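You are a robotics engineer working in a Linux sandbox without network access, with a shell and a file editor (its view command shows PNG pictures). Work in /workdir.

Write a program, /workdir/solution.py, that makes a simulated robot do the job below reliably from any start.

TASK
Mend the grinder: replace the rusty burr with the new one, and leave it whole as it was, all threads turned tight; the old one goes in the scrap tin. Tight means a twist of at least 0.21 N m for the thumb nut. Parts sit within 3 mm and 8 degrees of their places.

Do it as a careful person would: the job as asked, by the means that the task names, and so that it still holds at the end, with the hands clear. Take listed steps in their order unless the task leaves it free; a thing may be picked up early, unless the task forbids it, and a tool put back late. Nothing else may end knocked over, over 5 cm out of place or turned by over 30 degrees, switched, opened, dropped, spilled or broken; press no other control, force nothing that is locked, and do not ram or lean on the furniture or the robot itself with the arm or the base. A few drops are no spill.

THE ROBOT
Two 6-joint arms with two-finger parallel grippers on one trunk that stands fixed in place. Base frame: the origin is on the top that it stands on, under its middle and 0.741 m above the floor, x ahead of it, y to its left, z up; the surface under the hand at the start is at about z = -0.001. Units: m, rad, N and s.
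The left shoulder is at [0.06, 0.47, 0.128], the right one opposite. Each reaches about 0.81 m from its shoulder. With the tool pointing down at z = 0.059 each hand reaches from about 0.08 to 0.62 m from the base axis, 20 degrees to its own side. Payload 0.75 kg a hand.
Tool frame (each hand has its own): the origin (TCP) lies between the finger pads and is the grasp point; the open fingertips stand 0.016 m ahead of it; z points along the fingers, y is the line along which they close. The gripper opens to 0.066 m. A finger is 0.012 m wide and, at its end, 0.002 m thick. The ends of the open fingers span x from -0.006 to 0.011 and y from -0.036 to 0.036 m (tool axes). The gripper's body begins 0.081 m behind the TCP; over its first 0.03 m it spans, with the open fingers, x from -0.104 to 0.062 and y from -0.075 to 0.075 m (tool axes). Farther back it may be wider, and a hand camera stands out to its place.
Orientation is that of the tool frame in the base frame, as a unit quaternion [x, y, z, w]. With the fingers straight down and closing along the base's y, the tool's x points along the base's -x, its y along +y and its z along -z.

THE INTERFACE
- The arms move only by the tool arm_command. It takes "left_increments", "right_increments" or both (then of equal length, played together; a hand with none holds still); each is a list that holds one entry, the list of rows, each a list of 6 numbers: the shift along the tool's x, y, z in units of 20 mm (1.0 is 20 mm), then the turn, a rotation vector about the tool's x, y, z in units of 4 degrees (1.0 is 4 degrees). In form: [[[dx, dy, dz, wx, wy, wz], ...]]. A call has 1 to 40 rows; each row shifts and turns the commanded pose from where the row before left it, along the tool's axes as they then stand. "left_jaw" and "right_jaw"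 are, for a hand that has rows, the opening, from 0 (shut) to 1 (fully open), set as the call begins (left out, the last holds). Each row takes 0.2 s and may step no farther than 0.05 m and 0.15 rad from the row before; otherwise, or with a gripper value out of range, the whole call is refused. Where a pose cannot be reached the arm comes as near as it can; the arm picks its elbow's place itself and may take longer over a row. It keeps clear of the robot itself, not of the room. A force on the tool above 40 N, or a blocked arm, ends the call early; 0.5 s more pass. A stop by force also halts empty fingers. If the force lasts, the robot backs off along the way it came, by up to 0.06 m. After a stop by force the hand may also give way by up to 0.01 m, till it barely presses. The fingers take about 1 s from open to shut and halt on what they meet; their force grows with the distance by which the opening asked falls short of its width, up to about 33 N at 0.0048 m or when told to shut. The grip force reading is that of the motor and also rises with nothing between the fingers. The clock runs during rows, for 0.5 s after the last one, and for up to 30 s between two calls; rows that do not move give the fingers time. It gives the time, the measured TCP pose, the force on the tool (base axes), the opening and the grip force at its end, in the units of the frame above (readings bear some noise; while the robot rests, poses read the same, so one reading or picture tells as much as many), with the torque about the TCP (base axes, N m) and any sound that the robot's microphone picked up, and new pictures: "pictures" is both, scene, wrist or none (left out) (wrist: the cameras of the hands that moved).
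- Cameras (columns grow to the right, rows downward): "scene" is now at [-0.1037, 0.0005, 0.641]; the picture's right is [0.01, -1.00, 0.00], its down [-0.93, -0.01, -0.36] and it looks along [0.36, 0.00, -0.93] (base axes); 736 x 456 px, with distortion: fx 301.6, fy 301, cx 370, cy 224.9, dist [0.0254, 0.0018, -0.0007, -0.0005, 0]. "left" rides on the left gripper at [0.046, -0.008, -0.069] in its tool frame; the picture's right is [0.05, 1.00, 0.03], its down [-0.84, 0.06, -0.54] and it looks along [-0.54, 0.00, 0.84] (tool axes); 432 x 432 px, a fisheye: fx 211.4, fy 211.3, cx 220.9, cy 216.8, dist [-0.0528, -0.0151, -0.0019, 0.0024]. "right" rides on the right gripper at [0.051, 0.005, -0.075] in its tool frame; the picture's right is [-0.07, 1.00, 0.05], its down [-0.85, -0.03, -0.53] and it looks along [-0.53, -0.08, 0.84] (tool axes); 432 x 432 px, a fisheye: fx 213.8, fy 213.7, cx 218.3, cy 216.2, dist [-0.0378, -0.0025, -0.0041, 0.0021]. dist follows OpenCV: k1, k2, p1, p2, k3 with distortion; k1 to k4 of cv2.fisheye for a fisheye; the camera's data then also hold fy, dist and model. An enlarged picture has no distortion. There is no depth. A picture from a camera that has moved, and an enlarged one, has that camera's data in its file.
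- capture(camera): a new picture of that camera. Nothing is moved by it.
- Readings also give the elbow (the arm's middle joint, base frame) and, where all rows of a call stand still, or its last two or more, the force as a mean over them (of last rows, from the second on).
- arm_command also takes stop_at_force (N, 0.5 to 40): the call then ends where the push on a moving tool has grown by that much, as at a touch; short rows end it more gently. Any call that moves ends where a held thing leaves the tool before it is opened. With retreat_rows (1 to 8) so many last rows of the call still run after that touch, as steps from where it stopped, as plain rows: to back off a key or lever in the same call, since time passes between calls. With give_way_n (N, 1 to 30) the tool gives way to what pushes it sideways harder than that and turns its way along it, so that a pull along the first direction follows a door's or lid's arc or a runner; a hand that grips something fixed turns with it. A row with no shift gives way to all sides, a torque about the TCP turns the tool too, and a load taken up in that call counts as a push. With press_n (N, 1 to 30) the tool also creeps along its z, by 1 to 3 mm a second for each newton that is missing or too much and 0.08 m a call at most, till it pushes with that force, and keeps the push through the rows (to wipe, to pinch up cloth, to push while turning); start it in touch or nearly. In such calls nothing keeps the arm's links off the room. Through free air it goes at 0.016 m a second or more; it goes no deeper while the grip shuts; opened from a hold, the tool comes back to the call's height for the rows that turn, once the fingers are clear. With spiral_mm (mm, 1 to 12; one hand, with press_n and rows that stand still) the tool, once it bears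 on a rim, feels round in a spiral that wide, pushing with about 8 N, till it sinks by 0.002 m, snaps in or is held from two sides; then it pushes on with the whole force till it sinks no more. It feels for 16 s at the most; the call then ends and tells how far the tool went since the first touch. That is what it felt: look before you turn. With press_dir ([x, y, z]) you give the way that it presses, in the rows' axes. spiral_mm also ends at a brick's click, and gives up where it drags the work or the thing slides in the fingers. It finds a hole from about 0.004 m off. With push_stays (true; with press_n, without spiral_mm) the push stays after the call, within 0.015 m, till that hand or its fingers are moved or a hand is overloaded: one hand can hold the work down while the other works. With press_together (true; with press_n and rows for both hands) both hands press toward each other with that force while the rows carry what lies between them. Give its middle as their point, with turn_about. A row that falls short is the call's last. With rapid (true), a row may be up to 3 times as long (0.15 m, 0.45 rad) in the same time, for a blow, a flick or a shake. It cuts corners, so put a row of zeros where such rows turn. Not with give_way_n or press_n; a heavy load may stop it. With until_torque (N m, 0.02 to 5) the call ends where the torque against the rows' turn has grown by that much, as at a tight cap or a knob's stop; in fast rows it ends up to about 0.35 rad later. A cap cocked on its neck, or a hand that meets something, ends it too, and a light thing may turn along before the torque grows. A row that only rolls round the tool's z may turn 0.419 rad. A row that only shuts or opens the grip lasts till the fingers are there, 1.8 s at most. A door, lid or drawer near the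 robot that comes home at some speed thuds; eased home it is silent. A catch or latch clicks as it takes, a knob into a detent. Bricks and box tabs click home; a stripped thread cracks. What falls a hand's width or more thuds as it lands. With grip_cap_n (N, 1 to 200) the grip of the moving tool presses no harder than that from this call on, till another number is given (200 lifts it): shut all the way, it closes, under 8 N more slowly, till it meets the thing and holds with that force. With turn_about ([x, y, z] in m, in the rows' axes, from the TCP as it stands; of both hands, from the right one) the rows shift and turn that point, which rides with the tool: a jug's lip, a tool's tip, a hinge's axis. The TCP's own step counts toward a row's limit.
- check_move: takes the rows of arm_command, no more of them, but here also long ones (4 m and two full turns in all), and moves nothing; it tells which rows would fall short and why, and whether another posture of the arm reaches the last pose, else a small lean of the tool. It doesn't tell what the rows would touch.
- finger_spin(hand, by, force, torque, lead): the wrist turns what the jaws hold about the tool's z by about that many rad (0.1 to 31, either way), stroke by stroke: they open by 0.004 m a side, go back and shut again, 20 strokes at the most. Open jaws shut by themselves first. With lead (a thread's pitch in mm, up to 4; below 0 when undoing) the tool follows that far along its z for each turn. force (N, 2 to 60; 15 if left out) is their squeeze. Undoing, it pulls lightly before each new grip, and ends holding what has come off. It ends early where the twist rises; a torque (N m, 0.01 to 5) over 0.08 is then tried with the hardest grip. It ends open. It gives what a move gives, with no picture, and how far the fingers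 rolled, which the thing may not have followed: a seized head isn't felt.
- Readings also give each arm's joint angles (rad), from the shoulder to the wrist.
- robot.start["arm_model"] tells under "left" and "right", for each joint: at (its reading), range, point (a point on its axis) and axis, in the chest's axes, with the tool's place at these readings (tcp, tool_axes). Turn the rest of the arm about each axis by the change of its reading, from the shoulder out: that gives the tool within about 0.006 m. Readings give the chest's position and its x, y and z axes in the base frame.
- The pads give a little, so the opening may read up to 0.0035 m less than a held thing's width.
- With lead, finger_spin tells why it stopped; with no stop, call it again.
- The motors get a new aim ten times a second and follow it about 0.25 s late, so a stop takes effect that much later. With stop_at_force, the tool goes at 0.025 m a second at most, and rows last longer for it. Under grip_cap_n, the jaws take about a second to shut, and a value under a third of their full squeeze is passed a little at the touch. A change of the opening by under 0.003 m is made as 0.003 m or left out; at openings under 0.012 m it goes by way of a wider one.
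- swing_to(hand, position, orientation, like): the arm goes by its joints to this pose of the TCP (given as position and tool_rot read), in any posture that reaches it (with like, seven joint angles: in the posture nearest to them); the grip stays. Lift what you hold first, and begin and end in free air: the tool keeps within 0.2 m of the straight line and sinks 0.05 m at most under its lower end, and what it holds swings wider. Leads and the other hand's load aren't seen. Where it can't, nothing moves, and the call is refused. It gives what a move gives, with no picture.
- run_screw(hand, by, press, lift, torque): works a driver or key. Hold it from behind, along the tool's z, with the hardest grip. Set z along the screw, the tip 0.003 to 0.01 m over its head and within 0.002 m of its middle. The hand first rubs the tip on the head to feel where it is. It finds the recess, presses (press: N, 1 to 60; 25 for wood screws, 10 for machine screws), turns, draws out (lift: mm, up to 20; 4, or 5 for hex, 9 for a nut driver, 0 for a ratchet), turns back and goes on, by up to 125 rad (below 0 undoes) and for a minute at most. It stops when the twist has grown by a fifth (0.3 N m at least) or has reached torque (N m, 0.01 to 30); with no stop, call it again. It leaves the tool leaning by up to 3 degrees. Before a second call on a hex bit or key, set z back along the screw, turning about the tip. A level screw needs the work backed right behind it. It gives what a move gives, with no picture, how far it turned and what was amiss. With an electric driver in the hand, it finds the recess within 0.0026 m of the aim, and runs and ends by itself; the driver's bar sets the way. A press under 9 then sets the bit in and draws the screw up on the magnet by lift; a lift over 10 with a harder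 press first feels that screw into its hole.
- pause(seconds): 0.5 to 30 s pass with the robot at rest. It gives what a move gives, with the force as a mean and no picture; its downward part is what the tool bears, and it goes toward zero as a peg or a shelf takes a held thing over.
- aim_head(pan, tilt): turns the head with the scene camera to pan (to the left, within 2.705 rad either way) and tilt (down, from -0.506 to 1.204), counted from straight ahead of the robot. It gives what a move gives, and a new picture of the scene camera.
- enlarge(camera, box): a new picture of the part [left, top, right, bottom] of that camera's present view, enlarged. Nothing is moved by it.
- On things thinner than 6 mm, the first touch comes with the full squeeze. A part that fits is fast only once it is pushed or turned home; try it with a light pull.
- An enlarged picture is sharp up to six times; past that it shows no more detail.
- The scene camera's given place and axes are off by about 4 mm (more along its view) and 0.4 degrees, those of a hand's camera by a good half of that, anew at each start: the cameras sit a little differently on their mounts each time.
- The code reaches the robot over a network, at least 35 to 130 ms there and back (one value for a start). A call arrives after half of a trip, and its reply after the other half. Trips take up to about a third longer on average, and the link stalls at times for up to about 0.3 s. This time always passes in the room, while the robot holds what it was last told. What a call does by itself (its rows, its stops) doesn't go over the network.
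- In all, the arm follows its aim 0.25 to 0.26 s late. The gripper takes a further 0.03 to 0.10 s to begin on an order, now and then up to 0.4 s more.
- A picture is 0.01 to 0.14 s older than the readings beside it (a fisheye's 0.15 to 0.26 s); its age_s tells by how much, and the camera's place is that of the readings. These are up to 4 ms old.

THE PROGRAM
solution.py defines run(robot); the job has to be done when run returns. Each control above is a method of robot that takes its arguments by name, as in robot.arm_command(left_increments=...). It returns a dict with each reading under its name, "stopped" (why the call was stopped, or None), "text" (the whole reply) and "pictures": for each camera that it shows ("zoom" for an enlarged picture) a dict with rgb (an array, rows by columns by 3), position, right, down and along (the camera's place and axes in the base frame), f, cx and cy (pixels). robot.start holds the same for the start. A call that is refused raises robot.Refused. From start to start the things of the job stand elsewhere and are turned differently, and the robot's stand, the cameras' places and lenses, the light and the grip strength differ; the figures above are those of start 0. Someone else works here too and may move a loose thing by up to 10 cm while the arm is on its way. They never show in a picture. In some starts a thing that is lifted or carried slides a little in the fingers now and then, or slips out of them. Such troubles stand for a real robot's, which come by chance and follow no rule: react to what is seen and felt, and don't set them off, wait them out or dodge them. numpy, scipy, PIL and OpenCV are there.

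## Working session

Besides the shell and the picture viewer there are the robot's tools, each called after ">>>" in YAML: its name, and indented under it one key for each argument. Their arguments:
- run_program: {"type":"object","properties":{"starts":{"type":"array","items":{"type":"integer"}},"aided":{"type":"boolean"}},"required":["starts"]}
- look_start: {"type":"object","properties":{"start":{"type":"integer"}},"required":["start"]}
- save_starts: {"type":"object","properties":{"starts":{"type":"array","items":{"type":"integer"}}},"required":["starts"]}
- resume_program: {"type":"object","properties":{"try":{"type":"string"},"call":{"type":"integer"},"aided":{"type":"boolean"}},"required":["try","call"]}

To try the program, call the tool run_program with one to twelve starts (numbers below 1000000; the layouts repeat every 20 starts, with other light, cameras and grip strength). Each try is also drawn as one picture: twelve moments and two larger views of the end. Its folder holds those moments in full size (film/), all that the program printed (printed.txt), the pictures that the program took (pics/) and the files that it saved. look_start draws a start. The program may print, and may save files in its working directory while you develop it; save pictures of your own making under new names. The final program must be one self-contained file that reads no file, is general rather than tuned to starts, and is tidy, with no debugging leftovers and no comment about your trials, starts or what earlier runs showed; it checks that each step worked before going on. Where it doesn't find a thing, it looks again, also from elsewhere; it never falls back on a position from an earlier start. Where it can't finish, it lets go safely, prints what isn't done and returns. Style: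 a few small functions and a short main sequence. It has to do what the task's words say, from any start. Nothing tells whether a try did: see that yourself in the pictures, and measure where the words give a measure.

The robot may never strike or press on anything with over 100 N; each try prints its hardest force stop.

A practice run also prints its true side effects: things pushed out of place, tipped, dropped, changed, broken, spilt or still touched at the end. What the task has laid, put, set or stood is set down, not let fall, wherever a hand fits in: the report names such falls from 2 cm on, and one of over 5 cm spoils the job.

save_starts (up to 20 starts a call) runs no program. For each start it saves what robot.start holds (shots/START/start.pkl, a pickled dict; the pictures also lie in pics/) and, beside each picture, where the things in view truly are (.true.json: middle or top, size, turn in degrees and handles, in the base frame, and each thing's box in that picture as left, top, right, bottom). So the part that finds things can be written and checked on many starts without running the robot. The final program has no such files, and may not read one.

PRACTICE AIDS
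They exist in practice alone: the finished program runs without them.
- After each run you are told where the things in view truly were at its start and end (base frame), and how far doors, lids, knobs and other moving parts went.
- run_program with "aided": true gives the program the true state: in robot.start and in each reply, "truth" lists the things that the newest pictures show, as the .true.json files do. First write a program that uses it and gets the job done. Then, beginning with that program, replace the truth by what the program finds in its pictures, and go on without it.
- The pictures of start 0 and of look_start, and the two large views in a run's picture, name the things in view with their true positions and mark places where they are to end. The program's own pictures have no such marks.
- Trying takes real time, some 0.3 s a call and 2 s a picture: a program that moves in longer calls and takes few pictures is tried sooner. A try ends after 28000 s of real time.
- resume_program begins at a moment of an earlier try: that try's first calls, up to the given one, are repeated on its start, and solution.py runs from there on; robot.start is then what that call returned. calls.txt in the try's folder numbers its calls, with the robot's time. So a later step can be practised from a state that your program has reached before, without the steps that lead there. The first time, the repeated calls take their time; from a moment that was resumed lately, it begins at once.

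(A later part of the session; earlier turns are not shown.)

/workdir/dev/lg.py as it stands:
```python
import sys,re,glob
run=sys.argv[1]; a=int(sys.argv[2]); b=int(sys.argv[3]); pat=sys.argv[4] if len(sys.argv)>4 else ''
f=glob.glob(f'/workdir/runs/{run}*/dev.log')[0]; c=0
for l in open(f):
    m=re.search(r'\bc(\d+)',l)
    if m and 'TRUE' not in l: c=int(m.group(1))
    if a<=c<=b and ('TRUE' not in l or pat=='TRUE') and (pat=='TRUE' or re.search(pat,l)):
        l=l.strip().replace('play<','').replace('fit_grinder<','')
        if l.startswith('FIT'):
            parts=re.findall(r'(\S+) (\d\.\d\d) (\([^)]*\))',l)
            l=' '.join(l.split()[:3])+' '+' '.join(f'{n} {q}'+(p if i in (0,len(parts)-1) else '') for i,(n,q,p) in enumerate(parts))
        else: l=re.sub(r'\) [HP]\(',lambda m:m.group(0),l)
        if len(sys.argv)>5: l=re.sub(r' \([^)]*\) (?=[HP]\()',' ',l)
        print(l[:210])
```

>>> run_program:
  starts: [75,76,77,78,79,80,81,82,83,84,85,86]

```text
start 75: the program ran to its end; ended at 1269 s after 923 calls; force stops 0; side effects: none; picture: runs/030_start75/film.png
truly, at the start (base frame, m): new burr middle [0.103, -0.165, 0.018], turned 84.0 degrees; brass hopper middle [0.169, -0.015, 0.11], turned -95.0 degrees; grinder handle middle [0.167, -0.049, 0.165], turned -95.0 degrees; thumb nut middle [0.169, -0.015, 0.171], turned -28.0 degrees; rusty burr middle [0.169, -0.015, 0.093], turned -95.0 degrees; scrap tin top [0.302, 0.177, 0.0], turned -49.0 degrees; leaflet middle [0.388, -0.177, 0.128], turned -101.0 degrees; scrap tin middle [0.302, 0.177, 0.01], turned -49.0 degrees
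truly, at the end (base frame, m): new burr middle [0.17, -0.015, 0.093], turned 84.0 degrees; brass hopper middle [0.17, -0.014, 0.11], turned -96.0 degrees; grinder handle middle [0.166, -0.048, 0.167], turned -97.0 degrees; thumb nut middle [0.169, -0.015, 0.169], turned 156.0 degrees; rusty burr middle [0.308, 0.168, 0.022], turned -60.0 degrees; scrap tin top [0.302, 0.177, 0.0], turned -49.0 degrees; leaflet middle [0.388, -0.177, 0.128], turned -101.0 degrees; scrap tin middle [0.302, 0.177, 0.01], turned -49.0 degrees
[c143] Trouble: the right arm does not get through.
[c588] Trouble: the thumb nut slipped out of the fingers.
The grinder is mended.
real 1462s cpu 85s

start 76: the program ran to its end; ended at 1818 s after 1396 calls; force stops 0; side effects: none; picture: runs/030_start76/film.png
truly, at the start (base frame, m): new burr middle [0.335, -0.17, 0.018], turned -132.0 degrees; brass hopper middle [0.379, -0.031, 0.11], turned -92.0 degrees; grinder handle middle [0.378, -0.066, 0.165], turned -92.0 degrees; thumb nut middle [0.379, -0.031, 0.172], turned -160.0 degrees; rusty burr middle [0.379, -0.031, 0.093], turned -92.0 degrees; scrap tin top [0.291, 0.19, 0.0], turned -92.0 degrees; scrap tin middle [0.291, 0.19, 0.01], turned -92.0 degrees
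truly, at the end (base frame, m): new burr middle [0.379, -0.031, 0.093], turned -91.0 degrees; brass hopper middle [0.379, -0.031, 0.11], turned -107.0 degrees; grinder handle middle [0.377, -0.064, 0.167], turned -94.0 degrees; thumb nut middle [0.379, -0.031, 0.17], turned -81.0 degrees; rusty burr middle [0.298, 0.185, 0.022], turned -80.0 degrees; scrap tin top [0.291, 0.19, 0.0], turned -92.0 degrees; scrap tin middle [0.291, 0.19, 0.01], turned -92.0 degrees
[c427] Trouble: the hopper slipped out of the fingers.
[c465] Trouble: the hopper slipped out of the fingers.
[c728] Trouble: the hopper slipped out of the fingers.
[c751] Trouble: the hopper is not where it should be.
The grinder is mended.
real 2062s cpu 293s

start 77: the program ran to its end; ended at 1418 s after 1110 calls; force stops 0; side effects: none; picture: runs/030_start77/film.png
truly, at the start (base frame, m): new burr middle [0.08, -0.076, 0.022], turned -77.0 degrees; brass hopper middle [0.147, 0.036, 0.114], turned -83.0 degrees; grinder handle middle [0.15, 0.003, 0.171], turned -83.0 degrees; thumb nut middle [0.147, 0.036, 0.173], turned -83.0 degrees; rusty burr middle [0.147, 0.036, 0.097], turned -83.0 degrees; scrap tin top [0.111, 0.21, 0.004], turned -82.0 degrees; leaflet middle [0.375, -0.223, 0.132], turned -83.0 degrees; scrap tin middle [0.111, 0.21, 0.014], turned -82.0 degrees
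truly, at the end (base frame, m): new burr middle [0.146, 0.036, 0.097], turned -85.0 degrees; brass hopper middle [0.148, 0.036, 0.114], turned -85.0 degrees; grinder handle middle [0.15, 0.003, 0.171], turned -85.0 degrees; thumb nut middle [0.147, 0.036, 0.173], turned -13.0 degrees; rusty burr middle [0.114, 0.211, 0.026], turned -77.0 degrees; scrap tin top [0.111, 0.21, 0.004], turned -82.0 degrees; leaflet middle [0.375, -0.223, 0.132], turned -83.0 degrees; scrap tin middle [0.111, 0.21, 0.014], turned -82.0 degrees
The grinder is mended.
real 1567s cpu 81s

start 78: the program ran to its end; ended at 1398 s after 1095 calls; force stops 0; side effects: none; picture: runs/030_start78/film.png
truly, at the start (base frame, m): new burr middle [0.412, -0.168, 0.021], turned 45.0 degrees; brass hopper middle [0.348, -0.03, 0.113], turned -86.0 degrees; grinder handle middle [0.35, -0.064, 0.17], turned -86.0 degrees; thumb nut middle [0.348, -0.03, 0.172], turned -86.0 degrees; rusty burr middle [0.348, -0.03, 0.096], turned -86.0 degrees; scrap tin top [0.228, 0.162, 0.003], turned -125.0 degrees; scrap tin middle [0.228, 0.162, 0.013], turned -125.0 degrees; leaflet middle [0.578, -0.178, 0.131], turned -95.0 degrees
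truly, at the end (base frame, m): new burr middle [0.348, -0.03, 0.096], turned 94.0 degrees; brass hopper middle [0.348, -0.029, 0.113], turned -87.0 degrees; grinder handle middle [0.349, -0.063, 0.17], turned -88.0 degrees; thumb nut middle [0.348, -0.03, 0.172], turned -60.0 degrees; rusty burr middle [0.234, 0.152, 0.025], turned -80.0 degrees; scrap tin top [0.228, 0.162, 0.003], turned -125.0 degrees; scrap tin middle [0.228, 0.162, 0.013], turned -125.0 degrees
The grinder is mended.
real 1539s cpu 74s

start 79: the program ran to its end; ended at 928 s after 692 calls; force stops 0; side effects: none; picture: runs/030_start79/film.png
truly, at the start (base frame, m): new burr middle [0.252, -0.204, 0.015], turned 130.0 degrees; brass hopper middle [0.344, -0.056, 0.107], turned -95.0 degrees; grinder handle middle [0.341, -0.091, 0.162], turned -95.0 degrees; thumb nut middle [0.344, -0.056, 0.169], turned -165.0 degrees; rusty burr middle [0.344, -0.056, 0.09], turned -95.0 degrees; scrap tin top [0.233, 0.223, -0.003], turned -131.0 degrees; leaflet middle [0.516, -0.315, 0.126], turned -87.0 degrees; scrap tin middle [0.233, 0.223, 0.007], turned -131.0 degrees
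truly, at the end (base frame, m): new burr middle [0.344, -0.056, 0.09], turned 175.0 degrees; brass hopper middle [0.345, -0.056, 0.107], turned -96.0 degrees; grinder handle middle [0.341, -0.089, 0.164], turned -97.0 degrees; thumb nut middle [0.344, -0.056, 0.166], turned 155.0 degrees; rusty burr middle [0.233, 0.22, 0.019], turned -81.0 degrees; scrap tin top [0.233, 0.223, -0.003], turned -131.0 degrees; leaflet middle [0.516, -0.315, 0.126], turned -87.0 degrees; scrap tin middle [0.233, 0.223, 0.007], turned -131.0 degrees
[c384] Trouble: the hopper is not where it should be.
The grinder is mended.
real 1159s cpu 113s

start 80: the program ran to its end; ended at 1030 s after 735 calls; force stops 0; side effects: none; picture: runs/030_start80/film.png
truly, at the start (base frame, m): new burr middle [0.245, -0.106, 0.021], turned -53.0 degrees; brass hopper middle [0.181, 0.019, 0.113], turned -87.0 degrees; grinder handle middle [0.183, -0.014, 0.169], turned -87.0 degrees; thumb nut middle [0.181, 0.019, 0.173], turned 83.0 degrees; rusty burr middle [0.181, 0.019, 0.096], turned -87.0 degrees; scrap tin top [0.112, 0.29, 0.003], turned -56.0 degrees; scrap tin middle [0.112, 0.29, 0.013], turned -56.0 degrees; leaflet middle [0.478, -0.184, 0.132], turned -101.0 degrees
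truly, at the end (base frame, m): new burr middle [0.181, 0.019, 0.096], turned 2.0 degrees; brass hopper middle [0.181, 0.018, 0.113], turned -89.0 degrees; grinder handle middle [0.182, -0.014, 0.17], turned -89.0 degrees; thumb nut middle [0.181, 0.019, 0.173], turned 73.0 degrees; rusty burr middle [0.112, 0.287, 0.025], turned -100.0 degrees; scrap tin top [0.112, 0.29, 0.003], turned -56.0 degrees; scrap tin middle [0.112, 0.29, 0.013], turned -56.0 degrees; leaflet middle [0.478, -0.184, 0.132], turned -101.0 degrees
[c342] Trouble: the new burr is not where it should be.
The grinder is mended.
real 1258s cpu 80s

start 81: the program ran to its end; ended at 2687 s after 2286 calls; force stops 0; side effects: none; picture: runs/030_start81/film.png
truly, at the start (base frame, m): new burr middle [0.084, -0.23, 0.022], turned 156.0 degrees; brass hopper middle [0.172, -0.098, 0.114], turned -90.0 degrees; grinder handle middle [0.172, -0.132, 0.17], turned -90.0 degrees; thumb nut middle [0.172, -0.098, 0.174], turned 143.0 degrees; rusty burr middle [0.172, -0.098, 0.097], turned -90.0 degrees; scrap tin top [0.118, 0.096, 0.004], turned -91.0 degrees; leaflet middle [0.401, -0.227, 0.133], turned -95.0 degrees
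truly, at the end (base frame, m): new burr middle [0.172, -0.097, 0.097], turned 179.0 degrees; brass hopper middle [0.172, -0.098, 0.114], turned -92.0 degrees; grinder handle middle [0.273, -0.146, 0.014], turned -147.0 degrees; thumb nut middle [-0.073, -0.217, 0.008], turned 46.0 degrees; rusty burr middle [0.12, 0.092, 0.026], turned -98.0 degrees; scrap tin top [0.118, 0.096, 0.004], turned -91.0 degrees; leaflet middle [0.402, -0.227, 0.133], turned -95.0 degrees
[c555] Trouble: the crank is not on the shaft.
[c668] Trouble: no hand can get at the crank.
[c992] Trouble: the crank is nowhere to be seen.
[c1315] Trouble: the crank is nowhere to be seen.
[c1639] Trouble: the crank is nowhere to be seen.
[c1962] Trouble: the crank is nowhere to be seen.
[c2286] Trouble: the crank is nowhere to be seen.
Not done: put on the crank; put on the thumb nut; tighten the thumb nut; check that the rusty burr is still in the scrap tin.
real 4008s cpu 1669s

start 82: the program ran to its end; ended at 1039 s after 750 calls; force stops 0; side effects: none; picture: runs/030_start82/film.png
truly, at the start (base frame, m): new burr middle [0.142, -0.187, 0.021], turned 61.0 degrees; brass hopper middle [0.168, -0.074, 0.113], turned -89.0 degrees; grinder handle middle [0.168, -0.107, 0.17], turned -89.0 degrees; thumb nut middle [0.168, -0.074, 0.172], turned -89.0 degrees; rusty burr middle [0.168, -0.074, 0.096], turned -89.0 degrees; scrap tin top [0.103, 0.155, 0.003], turned -85.0 degrees; leaflet middle [0.468, -0.273, 0.131], turned -93.0 degrees
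truly, at the end (base frame, m): new burr middle [0.168, -0.074, 0.096], turned 92.0 degrees; brass hopper middle [0.168, -0.073, 0.113], turned -88.0 degrees; grinder handle middle [0.167, -0.107, 0.17], turned -91.0 degrees; thumb nut middle [0.168, -0.074, 0.172], turned 162.0 degrees; rusty burr middle [0.098, 0.154, 0.025], turned -84.0 degrees; scrap tin top [0.103, 0.155, 0.003], turned -85.0 degrees; leaflet middle [0.468, -0.273, 0.131], turned -93.0 degrees
[c201] Trouble: the hopper slipped out of the fingers.
The grinder is mended.
real 1293s cpu 122s

start 83: the program ran to its end; ended at 892 s after 680 calls; force stops 0; side effects: none; picture: runs/030_start83/film.png
truly, at the start (base frame, m): new burr middle [0.193, -0.205, 0.02], turned 174.0 degrees; brass hopper middle [0.229, -0.115, 0.112], turned -84.0 degrees; grinder handle middle [0.232, -0.149, 0.168], turned -84.0 degrees; thumb nut middle [0.229, -0.115, 0.173], turned -70.0 degrees; rusty burr middle [0.229, -0.115, 0.095], turned -84.0 degrees; scrap tin top [0.197, 0.171, 0.002], turned -71.0 degrees; leaflet middle [0.493, -0.244, 0.131], turned -96.0 degrees
truly, at the end (base frame, m): new burr middle [0.228, -0.115, 0.095], turned -174.0 degrees; brass hopper middle [0.229, -0.115, 0.112], turned -83.0 degrees; grinder handle middle [0.231, -0.148, 0.169], turned -86.0 degrees; thumb nut middle [0.229, -0.115, 0.172], turned -58.0 degrees; rusty burr middle [0.197, 0.166, 0.024], turned -79.0 degrees; scrap tin top [0.197, 0.171, 0.002], turned -71.0 degrees; leaflet middle [0.493, -0.244, 0.131], turned -96.0 degrees
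The grinder is mended.
real 1085s cpu 66s

start 84: the program ran to its end; ended at 906 s after 693 calls; force stops 0; side effects: none; picture: runs/030_start84/film.png
truly, at the start (base frame, m): new burr middle [0.135, -0.167, 0.022], turned 141.0 degrees; brass hopper middle [0.216, -0.067, 0.114], turned -84.0 degrees; grinder handle middle [0.219, -0.101, 0.171], turned -84.0 degrees; thumb nut middle [0.216, -0.067, 0.173], turned -84.0 degrees; rusty burr middle [0.216, -0.067, 0.097], turned -84.0 degrees; scrap tin top [0.303, 0.194, 0.004], turned -121.0 degrees; leaflet middle [0.442, -0.202, 0.132], turned -79.0 degrees; scrap tin middle [0.303, 0.194, 0.014], turned -121.0 degrees
truly, at the end (base frame, m): new burr middle [0.216, -0.067, 0.097], turned 95.0 degrees; brass hopper middle [0.216, -0.066, 0.114], turned -87.0 degrees; grinder handle middle [0.218, -0.101, 0.171], turned -87.0 degrees; thumb nut middle [0.216, -0.067, 0.173], turned 76.0 degrees; rusty burr middle [0.311, 0.182, 0.026], turned -61.0 degrees; scrap tin top [0.303, 0.194, 0.004], turned -121.0 degrees; leaflet middle [0.442, -0.202, 0.132], turned -79.0 degrees; scrap tin middle [0.303, 0.194, 0.014], turned -121.0 degrees
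The grinder is mended.
real 1119s cpu 62s

start 85: the program ran to its end; ended at 981 s after 723 calls; force stops 0; side effects: none; picture: runs/030_start85/film.png
truly, at the start (base frame, m): new burr middle [0.24, -0.139, 0.018], turned -174.0 degrees; brass hopper middle [0.18, -0.082, 0.11], turned -89.0 degrees; grinder handle middle [0.18, -0.116, 0.167], turned -89.0 degrees; thumb nut middle [0.18, -0.082, 0.169], turned -89.0 degrees; rusty burr middle [0.18, -0.082, 0.093], turned -89.0 degrees; scrap tin top [0.079, 0.203, 0.0], turned -53.0 degrees; leaflet middle [0.479, -0.264, 0.128], turned -90.0 degrees
truly, at the end (base frame, m): new burr middle [0.18, -0.082, 0.093], turned -89.0 degrees; brass hopper middle [0.18, -0.081, 0.11], turned -89.0 degrees; grinder handle middle [0.18, -0.115, 0.167], turned -91.0 degrees; thumb nut middle [0.18, -0.082, 0.169], turned 162.0 degrees; rusty burr middle [0.082, 0.2, 0.022], turned -97.0 degrees; scrap tin top [0.079, 0.203, 0.0], turned -53.0 degrees; leaflet middle [0.479, -0.264, 0.128], turned -90.0 degrees
The grinder is mended.
real 1167s cpu 77s

start 86: the program ran to its end; ended at 1519 s after 1238 calls; force stops 0; side effects: none; picture: runs/030_start86/film.png
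truly, at the start (base frame, m): new burr middle [0.298, -0.115, 0.02], turned -39.0 degrees; brass hopper middle [0.376, -0.045, 0.112], turned -95.0 degrees; grinder handle middle [0.373, -0.079, 0.167], turned -95.0 degrees; thumb nut middle [0.376, -0.045, 0.174], turned 126.0 degrees; rusty burr middle [0.376, -0.045, 0.095], turned -95.0 degrees; scrap tin top [0.35, 0.134, 0.002], turned -91.0 degrees
truly, at the end (base frame, m): new burr middle [0.376, -0.045, 0.095], turned -6.0 degrees; brass hopper middle [0.377, -0.045, 0.112], turned -97.0 degrees; grinder handle middle [0.373, -0.078, 0.169], turned -97.0 degrees; thumb nut middle [0.376, -0.045, 0.172], turned -129.0 degrees; rusty burr middle [0.355, 0.132, 0.024], turned -81.0 degrees; scrap tin top [0.35, 0.134, 0.002], turned -91.0 degrees; leaflet middle [0.635, -0.378, 0.131], turned -85.0 degrees
The grinder is mended.
real 1630s cpu 79s
```

```bash
cd /workdir/dev; python3 lg.py 030_start76 720 1400 'locate<confirm|TROUBLE|locate<face|locate<line' s | cut -c1-170 | head -30; echo; grep 'FIT' ../runs/030_start76/dev.log | grep 'fit_grinder<locate' | sed -E 's/.*(c[0-9]+) .*hopper ([0-9.]+) \(([^)]*)\).*/\1 \2 \3/' | tail -42 | head -16
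```

```text
TROUBLE c728 the hopper slipped out of the fingers
TROUBLE c751 the hopper is not where it should be
FIT485 c801 locate<line_up base 0.91(-2.6,-4.2,0.1|h0.5 t-0.6,0.5) burr 0.87(2.0,3.4,0.1|h0.4 t0.5,-0.4)
FIT487 c848 locate<confirm base 0.88(0.9,1.4,-0.3|h-0.3 t-0.0,-0.3) burr 0.57 hopper 0.81(0.3,1.6,-0.3|h2.2 t-0.1,-0.4)
FIT492 c883 locate<line_up base 0.94(0.4,2.3,-1.2|h-0.1 t0.6,-0.3) burr 0.43 hopper 0.88(-0.2,1.6,-1.1|h0.2 t0.5,-0.4)
FIT494 c917 locate<confirm base 0.89(-0.5,-0.9,-0.1|h0.1 t-0.2,0.1) burr 0.69 hopper 0.94 crank 0.89(-0.6,-0.3,0.1|h0.2 t-0.3,7.7)
FIT502 c953 locate<line_up base 0.86(-2.6,-1.7,-0.4|h0.4 t-0.1,0.7) burr 0.82 hopper 0.86 crank 0.79(-1.1,-1.1,-0.1|h-0.1 t-0.3,7.4)
FIT504 c979 locate<confirm base 0.91(0.4,1.2,0.3|h-0.1 t0.2,-0.2) burr 0.68 hopper 0.91 crank 0.75 nut 0.85(0.7,0.1,-0.4|h-0.8 t-0.2,-0.4)
FIT505 c986 locate<face_grinder base 0.88(1.3,0.8,0.0|h-0.1 t0.1,-0.3) burr 0.68 hopper 0.86 crank 0.81 nut 0.86(0.4,-0.3,0.1|h-0.1 t-0.9,-0.1)
FIT506 c989 locate<confirm base 0.95(-0.1,0.8,-0.5|h-0.0 t0.2,-0.0) burr 0.70 hopper 0.93 crank 0.75 nut 0.92(0.3,0.1,-0.8|h0.4 t0.1,-0.4)
FIT507 c999 locate<confirm base 0.93(2.6,1.7,-0.3|h-0.1 t0.4,-0.6) burr 0.88 hopper 0.96 crank 0.88 nut 0.87(0.4,-0.8,-0.2|h-0.3 t-0.6,-0.8)
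FIT508 c1010 locate<confirm base 0.91(-0.2,-0.6,0.1|h-0.1 t-0.1,-0.1) burr 0.87 hopper 0.96 crank 0.90 nut 0.87(-0.5,-0.2,0.5|h-0.8 t0.2,-0.0)
FIT509 c1025 locate<confirm base 0.95(-0.0,-0.1,0.0|h-0.0 t0.1,0.0) burr 0.90 hopper 0.97 crank 0.87 nut 0.84(0.4,0.1,0.4|h-0.4 t0.1,0.5)
FIT510 c1044 locate<confirm base 0.95(-0.1,0.9,-0.1|h0.1 t0.1,0.0) burr 0.94 hopper 0.96 crank 0.86 nut 0.87(-0.1,-0.5,0.6|h-0.3 t-0.6,-0.0)
FIT511 c1062 locate<confirm base 0.96(0.2,-0.2,0.1|h0.0 t-0.0,0.0) burr 0.87 hopper 0.97 crank 0.89 nut 0.89(-0.3,-0.1,0.8|h0.2 t0.0,-0.4)
FIT512 c1076 locate<confirm base 0.95(-0.2,-0.1,-0.1|h-0.0 t-0.1,-0.0) burr 0.93 hopper 0.96 crank 0.88 nut 0.85(-0.2,-0.0,0.5|h-0.3 t0.3,0.0)
FIT513 c1089 locate<confirm base 0.96(0.4,-0.3,0.1|h0.0 t-0.0,-0.0) burr 0.94 hopper 0.96 crank 0.89 nut 0.85(0.3,0.3,0.4|h-0.3 t0.1,0.4)
FIT514 c1102 locate<confirm base 0.95(0.0,0.4,-0.2|h-0.1 t0.1,0.0) burr 0.88 hopper 0.95 crank 0.89 nut 0.85(-0.0,0.1,0.3|h-0.5 t-0.5,0.1)
FIT515 c1120 locate<confirm base 0.91(-0.7,-0.3,-0.1|h0.0 t-0.1,0.1) burr 0.84 hopper 0.96 crank 0.90 nut 0.86(0.0,0.5,0.5|h-0.4 t0.0,-0.4)
FIT516 c1134 locate<confirm base 0.93(0.6,-0.2,0.3|h-0.0 t-0.0,-0.2) burr 0.94 hopper 0.96 crank 0.86 nut 0.86(0.1,-0.2,0.8|h-0.3 t0.3,-0.1)
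FIT517 c1146 locate<confirm base 0.92(0.2,0.2,-0.0|h0.0 t0.0,-0.0) burr 0.97 hopper 0.97 crank 0.88 nut 0.85(0.1,0.2,0.2|h-0.7 t0.1,0.4)
FIT518 c1160 locate<confirm base 0.90(-0.2,0.4,-0.2|h0.0 t0.1,0.0) burr 0.88 hopper 0.97 crank 0.89 nut 0.88(0.1,0.1,0.1|h-0.2 t-0.6,-0.0)
FIT519 c1179 locate<confirm base 0.89(-0.3,-0.1,0.1|h-0.0 t-0.1,0.0) burr 0.92 hopper 0.98 crank 0.89 nut 0.82(0.0,0.2,0.4|h-0.1 t0.0,-0.4)
FIT520 c1195 locate<confirm base 0.90(0.1,-0.1,-0.1|h-0.1 t-0.0,-0.0) burr 0.69 hopper 0.95 crank 0.84 nut 0.81(-0.1,-0.1,0.2|h-0.2 t0.2,-0.2)
FIT521 c1209 locate<confirm base 0.91(-0.1,-0.3,0.1|h0.0 t-0.0,0.0) burr 0.58 hopper 0.94 crank 0.86 nut 0.87(-0.0,-0.3,0.2|h-0.4 t0.5,0.1)
FIT522 c1223 locate<confirm base 0.91(0.1,0.6,-0.1|h0.0 t0.1,-0.0) burr 0.94 hopper 0.97 crank 0.87 nut 0.85(-0.1,0.1,0.2|h-0.3 t0.2,0.6)
FIT523 c1236 locate<confirm base 0.90(0.3,-0.4,-0.1|h-0.0 t-0.0,-0.0) burr 0.87 hopper 0.95 crank 0.86 nut 0.83(-0.1,0.4,0.3|h-0.4 t-0.4,0.1)
FIT524 c1249 locate<confirm base 0.88(-0.2,-0.1,0.1|h0.0 t-0.0,0.0) burr 0.94 hopper 0.97 crank 0.90 nut 0.83(-0.1,0.2,0.5|h0.2 t0.0,-0.5)
FIT525 c1262 locate<confirm base 0.95(-0.1,-0.1,0.0|h0.1 t-0.0,0.1) burr 0.85 hopper 0.97 crank 0.85 nut 0.84(0.2,-0.1,0.8|h-0.1 t0.4,0.1)
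FIT526 c1278 locate<confirm base 0.88(0.4,0.1,-0.2|h0.0 t-0.0,-0.1) burr 0.89 hopper 0.96 crank 0.88 nut 0.83(0.1,-0.0,0.1|h-0.3 t0.4,0.3)

c485 0.94 -1.5,0.3,-0.1|h0.3 t0.3,0.2
c489 0.88 0.5,-0.2,0.9|h0.1 t-0.2,-0.1
  FIT264 c556 fit_grinder<locate<face_grinder base 0.90 (-14.6,-3.0,-8.4|h-2.1 t-0.7,1.9) burr 0.78 (-12.1,-2.0,-8.4|h-2.2 t-0.7,1.9)
  FIT265 c559 fit_grinder<locate<confirm base 0.90 (0.0,0.5,-0.5|h0.0 t-0.1,-0.0) burr 0.73 (0.0,0.6,-0.5|h0.1 t-0.1,-0.1)
  FIT315 c665 fit_grinder<locate<line_up base 0.93 (2.3,0.4,0.1|h-0.1 t0.1,-0.5)
  FIT317 c705 fit_grinder<locate<confirm base 0.95 (-0.4,1.2,-0.1|h-0.1 t0.2,0.1) burr 0.90 (0.4,-0.9,-0.1|h0.2 t-0.3,0.1)
  FIT485 c801 fit_grinder<locate<line_up base 0.91 (-2.6,-4.2,0.1|h0.5 t-0.6,0.5) burr 0.87 (2.0,3.4,0.1|h0.4 t0.5,-0.4)
c848 0.81 0.3,1.6,-0.3|h2.2 t-0.1,-0.4
c883 0.88 -0.2,1.6,-1.1|h0.2 t0.5,-0.4
c917 0.94 -0.7,-0.5,0.0|h-0.9 t-0.1,0.1
c953 0.86 -2.1,-1.3,-0.3|h1.2 t-0.1,0.6
c979 0.91 0.0,1.0,0.4|h-0.4 t0.2,-0.2
c986 0.86 0.7,0.6,0.1|h-1.9 t0.1,-0.3
c989 0.93 -0.3,0.8,-0.5|h1.5 t0.2,-0.0
c999 0.96 1.7,1.4,-0.3|h-0.2 t0.3,-0.7
c1010 0.96 -0.4,-0.3,0.0|h-0.1 t-0.2,-0.1
```

```bash
cd /workdir/dev; python3 lg.py 030_start81 505 560 'TROUBLE|FIT|close|open|feel' s | cut -c1-170 | awk 'NR<=40'; grep 'FIT' ../runs/030_start81/dev.log | grep 'crank' | grep 'sight<find' | awk '$5>0.5' | cut -c1-130 | head -40
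```

```text
FIT173 c511 see_held<line_up<put_on crank 0.57(-4.1,0.2,1.9|h-0.8 t-0.1,0.0)
FIT174 c511 see_held<line_up<put_on crank 0.64(6.3,4.5,-12.8|h-5.4 t2.3,3.7)
FIT175 c513 locate<line_up base 0.75(0.6,0.5,0.9|h0.3 t-0.6,0.2) burr 0.33 hopper 0.79(0.8,1.7,0.8|h0.0 t-0.7,0.2)
FIT176 c516 see_held<line_up<put_on crank 0.61(10.4,-1.1,-1.3|h0.7 t-1.3,-5.1)
c549 t681 r open<put_on H(-16.9,5.8,167.3|h-176.1 t-0.2,-3.7) F[1 1 2] M0.01 w51.5  thud
FIT177 c555 locate<confirm base 0.86(0.3,-0.6,-1.2|h-0.2 t0.3,-0.1) burr 0.90 hopper 0.98 crank 0.33(0.0,-1.5,-1.2|h-3.1 t0.1,1.4)
TROUBLE c555 the crank is not on the shaft
FIT178 c560 sight<find<mount crank 0.09(16.0,-10.2,-0.7|h16.1 t-0.6,-1.1)
  FIT112 c313 sight<find<prepare crank 0.78 (-9.9,-7.1,2.4|h-2.2 t-1.9,1.9)
  FIT170 c481 sight<find<mount crank 0.83 (-0.0,-0.0,0.0|h0.0 t-0.1,0.1)
  FIT219 c612 sight<find<mount crank 0.81 (0.8,-0.8,-2.5|h-3.0 t0.0,-3.1)
  FIT222 c618 sight<find<mount crank 0.52 (-1.4,4.7,1.8|h13.7 t-0.3,1.1)
  FIT223 c620 sight<find<mount crank 0.56 (2.7,-1.1,-9.7|h5.7 t0.3,-5.2)
  FIT230 c634 sight<find<mount crank 0.51 (-4.3,3.3,-6.3|h14.3 t0.3,1.2)
  FIT234 c642 sight<find<mount crank 0.52 (-0.4,-1.1,-0.8|h25.5 t0.1,-0.6)
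  FIT235 c644 sight<find<mount crank 0.51 (6.7,-4.7,-9.5|h3.4 t0.0,-2.7)
  FIT240 c654 sight<find<mount crank 0.51 (-9.3,-4.4,-7.1|h-10.5 t0.4,0.0)
  FIT243 c660 sight<find<mount crank 0.56 (-3.5,7.7,-7.1|h0.6 t-0.2,0.2)
  FIT244 c662 sight<find<mount crank 0.51 (4.2,14.9,-5.1|h-13.8 t0.1,-0.4)
  FIT245 c664 sight<find<mount crank 0.53 (-4.5,-0.6,-3.9|h39.5 t-1.1,-1.9)
  FIT282 c711 sight<find<mount crank 0.51 (4.9,0.1,4.0|h-5.1 t-0.1,-0.2)
  FIT291 c729 sight<find<mount crank 0.54 (-5.6,6.3,5.2|h8.4 t1.1,2.1)
  FIT292 c731 sight<find<mount crank 0.56 (3.3,-0.9,-8.2|h0.3 t1.3,-4.4)
  FIT303 c753 sight<find<mount crank 0.52 (3.2,0.2,-4.7|h29.0 t-0.3,-1.4)
  FIT304 c755 sight<find<mount crank 0.53 (-0.8,-2.1,0.1|h3.8 t-0.8,-0.7)
  FIT309 c765 sight<find<mount crank 0.52 (-8.6,-3.6,-8.0|h-7.8 t-0.3,0.8)
  FIT311 c769 sight<find<mount crank 0.51 (-3.6,7.6,-11.1|h26.6 t0.1,0.7)
  FIT359 c873 sight<find<mount crank 0.52 (-1.5,2.9,-2.0|h-4.5 t1.3,-1.8)
  FIT367 c889 sight<find<mount crank 0.53 (-4.1,0.5,-8.1|h16.4 t0.4,-0.5)
  FIT371 c897 sight<find<mount crank 0.52 (0.1,5.3,-0.6|h-14.8 t-0.0,-0.3)
  FIT379 c913 sight<find<mount crank 0.52 (-4.6,2.1,-17.3|h16.5 t0.7,-1.6)
  FIT461 c1052 sight<find<mount crank 0.51 (-7.6,6.7,3.2|h8.6 t-0.2,1.3)
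  FIT462 c1054 sight<find<mount crank 0.52 (3.8,-1.1,-7.5|h0.7 t0.6,-4.2)
  FIT470 c1070 sight<find<mount crank 0.52 (-0.9,5.2,-2.0|h0.1 t-0.8,-0.5)
  FIT472 c1074 sight<find<mount crank 0.53 (-7.3,-3.9,0.8|h40.2 t-0.6,-0.3)
  FIT473 c1076 sight<find<mount crank 0.53 (-3.6,8.8,1.0|h8.4 t0.8,1.7)
  FIT474 c1078 sight<find<mount crank 0.53 (-0.7,5.0,-2.0|h1.8 t0.1,-1.3)
  FIT482 c1094 sight<find<mount crank 0.54 (-4.3,8.4,-6.8|h-1.8 t-0.2,0.7)
  FIT483 c1096 sight<find<mount crank 0.53 (2.2,14.3,-5.6|h-12.1 t-0.2,0.2)
  FIT526 c1190 sight<find<mount crank 0.51 (-3.0,0.8,-0.1|h-0.6 t-0.1,-0.9)
  FIT540 c1218 sight<find<mount crank 0.53 (-7.8,4.9,3.2|h12.1 t0.3,-3.1)
  FIT632 c1377 sight<find<mount crank 0.56 (3.9,-1.0,-6.2|h0.2 t0.7,-2.6)
  FIT633 c1379 sight<find<mount crank 0.55 (2.2,-2.1,-7.6|h-29.8 t2.3,-3.7)
  FIT641 c1395 sight<find<mount crank 0.52 (5.2,9.5,-2.4|h-12.2 t-0.4,-0.1)
  FIT643 c1399 sight<find<mount crank 0.52 (-0.2,-1.1,-0.2|h32.3 t-0.6,-0.5)
  FIT644 c1401 sight<find<mount crank 0.52 (-1.5,6.9,-0.2|h-2.1 t0.8,-0.1)
  FIT652 c1417 sight<find<mount crank 0.55 (-3.8,8.2,-6.6|h-0.4 t0.0,0.5)
  FIT707 c1536 sight<find<mount crank 0.53 (-4.8,0.7,-8.5|h14.3 t0.5,-0.3)
```

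View /workdir/runs/030_start81/film.png

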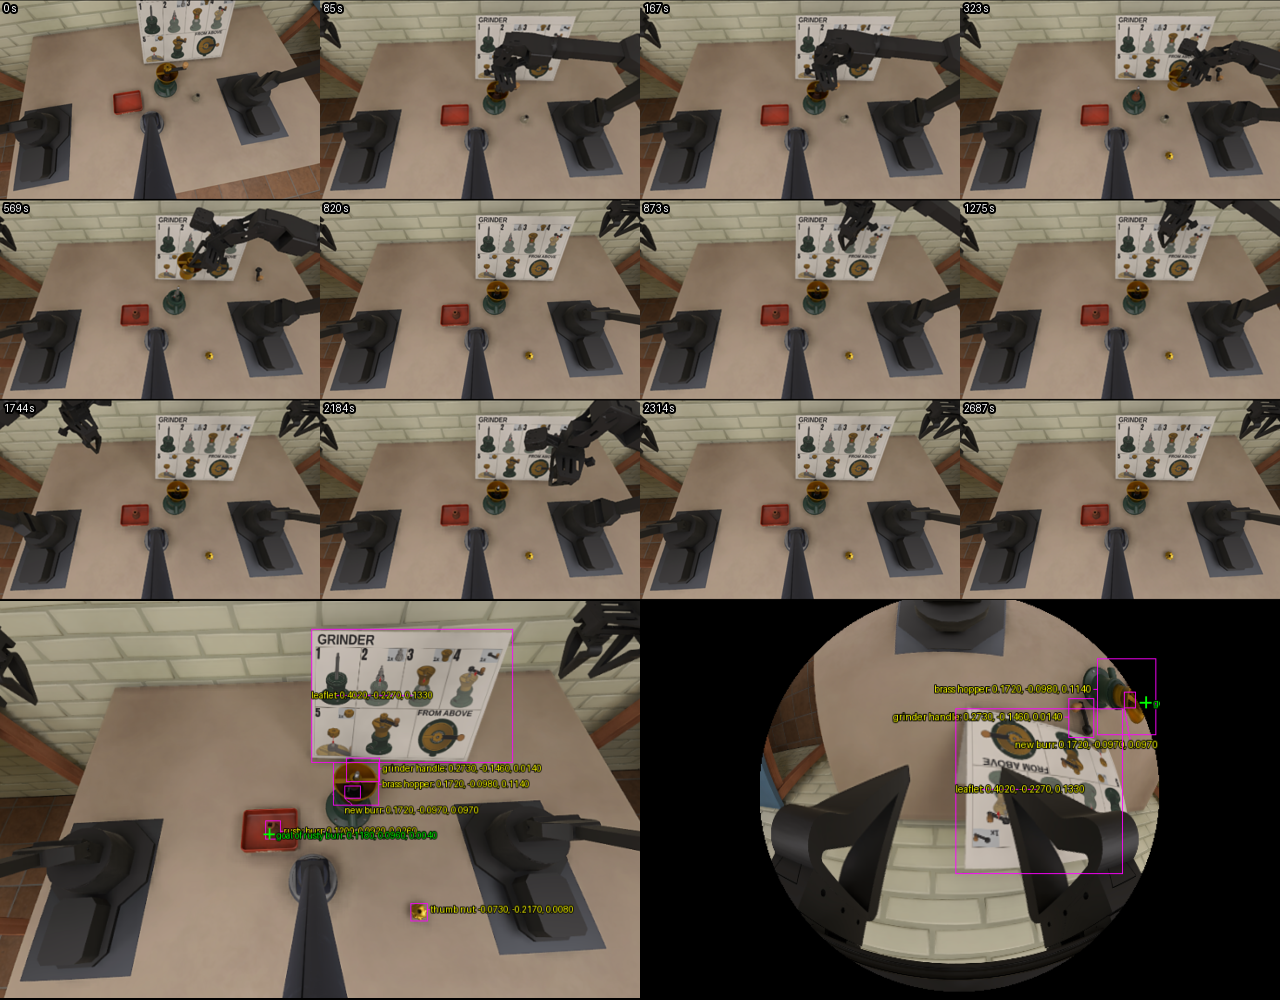

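```bash
cd /workdir/dev; cat ov.py; python3 lg.py 030_start81 481 550 '' s | cut -c1-150 | awk 'NR<=8 || (NR>20 && NR<42) || NR>62'; python3 ov.py 030_start81 172 173 174 176
```

```text
"""ov.py RUN fitnumbers... : overlays"""
from dv import *
import os
SH=dict(base=BASE,hopper=HOPPER,crank=CRANK,nut=NUT,burr=BURR,tin=TIN)
_c={}
def fits(run):
    if run not in _c: _c[run]={f['n']:f for f in pickle.load(open(f'/workdir/runs/{run}/fits.pkl','rb'))}
    return _c[run]
def picmap(run):
    k=run+'p'
    if k not in _c:
        calls=[int(l.split()[0].strip(':.')) for l in open(f'/workdir/runs/{run}/calls.txt') if l.split() and l.split()[0].strip(':.').isdigit() and any(w in l for w in ('enlarge','capture','aim_head'))]
        files=sorted((f for f in glob.glob(f'/workdir/runs/{run}/pics/*.png') if not os.path.basename(f).startswith('000')),key=lambda f:int(os.path.basename(f).split('_')[0]))
        _c[k]=dict(zip(calls[::-1],files[::-1]))
    return _c[k]
def getview(run,n):
    f=fits(run)[n]
    v=View(load(picmap(run)[f['call']]),f['camera'],[(SH[s] if isinstance(s,str) else fingers(s-0.0002),T) for s,T in f['blinds']])
    return v,f
if __name__=='__main__':
    ims=[]
    for a in sys.argv[1:]:
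        if '_' in a: run=a; continue
        v,f=getview(run,int(a)); ims.append(draw(v,[SH[s] for s in f['names']],f['poses']))
    mont(ims,'/workdir/dev/v1.png',3 if len(ims)!=4 else 2,520 if len(ims)!=4 else 700)
FIT170 c481 sight<find<mount crank 0.83(-0.0,-0.0,0.0|h0.0 t-0.1,0.1)
c482 t613 r open<pick_up H(368.3,92.3,312.4|h90.1 t1.8,0.2) F[-4  0 -7] M-0.05 w51.8
c483 t615 r move<go H(485.2,177.0,217.7|h67.3 t0.9,-0.8) F[-2  2  0] M0.02 w51.8
c484 t618 r move<go H(490.8,179.4,99.2|h66.8 t0.7,-1.4) F[1 0 4] M0.06 w51.8
c485 t619 r rest<look<sight H(490.9,179.6,98.7|h66.8 t0.7,-1.4) F[1 0 4] M0.06 w51.8
FIT171 c486 sight<look_again<pick_up crank 0.90(9.5,9.0,-3.8|h1.9 t-0.1,-0.1)
c487 t620 r move<go H(492.5,164.4,88.8|h68.7 t0.7,0.5) F[ 8 -2  0] M0.02 w51.8
c488 t622 r move<go H(493.1,167.1,49.1|h68.9 t0.8,-1.5) F[1 0 3] M0.04 w51.8
c501 t633 r move<lift P(480.1,166.4,3.2|h-110.0 t0.0,-1.3) F[ 1  0 -7] M0.06 w26.5
c502 t635 r move<lift P(488.5,170.5,26.7|h-111.1 t0.4,-0.3) F[ 0  0 -7] M-0.03 w26.5
c503 t636 r move<lift P(490.2,170.2,41.8|h-111.1 t0.6,0.5) F[ 0  1 -6] M-0.01 w26.5
c504 t637 r move<lift P(489.9,169.8,55.8|h-111.1 t0.7,0.5) F[ 0  1 -6] M0.00 w26.5
c505 t638 r move<lift P(490.4,170.3,70.9|h-111.2 t0.6,0.2) F[ 0  0 -7] M0.05 w26.5
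c506 t639 r move<lift P(490.6,170.5,83.5|h-111.5 t0.6,0.2) F[ 0 -1 -6] M0.04 w26.5
c507 t642 r move<go P(489.6,170.4,197.0|h-111.2 t0.7,0.3) F[ 1  0 -5] M0.00 w26.5
c508 t647 r move<go P(27.0,-20.6,193.1|h-0.5 t1.4,-1.9) F[-1 -8 -4] M-0.01 w26.6
c509 t648 r move<go P(22.2,-25.1,193.0|h0.6 t-0.1,-0.6) F[ 0  0 -2] M-0.01 w26.6
c510 t649 r rest<look<see_held P(22.1,-24.7,193.0|h0.6 t-0.1,-0.5) F[-1 -1 -2] M-0.01 w26.6
FIT173 c511 see_held<line_up<put_on crank 0.57(-4.1,0.2,1.9|h-0.8 t-0.1,0.0)
FIT174 c511 see_held<line_up<put_on crank 0.64(6.3,4.5,-12.8|h-5.4 t2.3,3.7)
c512 t651 r rest<look<locate P(28.4,-20.1,180.3|h-4.8 t2.2,3.2) F[ 1  0 -1] M0.00 w26.6
FIT175 c513 locate<line_up base 0.75(0.6,0.5,0.9|h0.3 t-0.6,0.2) burr 0.33 hopper 0.79(0.8,1.7,0.8|h0.0 t-0.7,0.2)
c514 t653 r move<go P(0.7,-0.5,197.5|h-0.1 t0.2,0.6) F[ -1 -10  -5] M-0.02 w26.6
c515 t654 r rest<look<see_held P(0.5,-0.6,197.6|h-0.1 t0.1,0.5) F[ -4 -11  -6] M0.01 w26.6
FIT176 c516 see_held<line_up<put_on crank 0.61(10.4,-1.1,-1.3|h0.7 t-1.3,-5.1)
c517 t655 r move<settle P(-2.4,0.7,190.4|h0.5 t-0.3,-0.9) F[ 3 11  2] M-0.02 w26.6
c518 t656 r move<settle P(-0.7,0.1,194.4|h0.1 t0.1,0.1) F[ 4 11  3] M0.01 w26.6
c519 t657 r move<lower P(0.5,-0.2,191.1|h-0.0 t0.0,0.3) F[ 3 12  3] M-0.01 w26.6
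c520 t657 r move<lower P(-0.1,-0.1,189.3|h-0.0 t0.0,0.4) F[ 3 10  3] M0.04 w26.6
c542 t675 r move<lower P(-2.2,0.1,155.3|h0.1 t0.2,2.1) F[ 3  9 11] M0.03 w26.6
c543 t676 r move<lower P(-2.4,0.1,153.4|h0.1 t0.3,2.2) F[ 3  9 12] M0.04 w26.6
c544 t676 r move<lower P(-2.6,0.0,152.2|h0.1 t0.3,2.2) F[ 3  9 12] M0.03 w26.6
c545 t677 r move<lower P(-2.7,0.4,151.3|h0.1 t0.3,2.2) F[ 2  5 12] M0.06 w26.6
c546 t678 r move<lower P(-2.8,0.3,149.1|h0.1 t0.4,2.3) F[ 3  7 12] M-0.02 w26.6
c547 t679 r move<lower P(-3.1,0.4,147.4|h0.1 t0.4,2.5) F[ 2  6 10] M-0.05 w26.6
c548 t680 r move<lower P(-3.0,0.4,145.9|h-0.0 t0.4,2.5) F[ 2  6 10] M0.01 w26.5
c549 t681 r open<put_on H(-16.9,5.8,167.3|h-176.1 t-0.2,-3.7) F[1 1 2] M0.01 w51.5  thud
c550 t682 r move<lift H(-13.1,4.2,169.6|h-176.0 t0.4,-2.6) F[-2 -7 -5] M-0.03 w51.5
```

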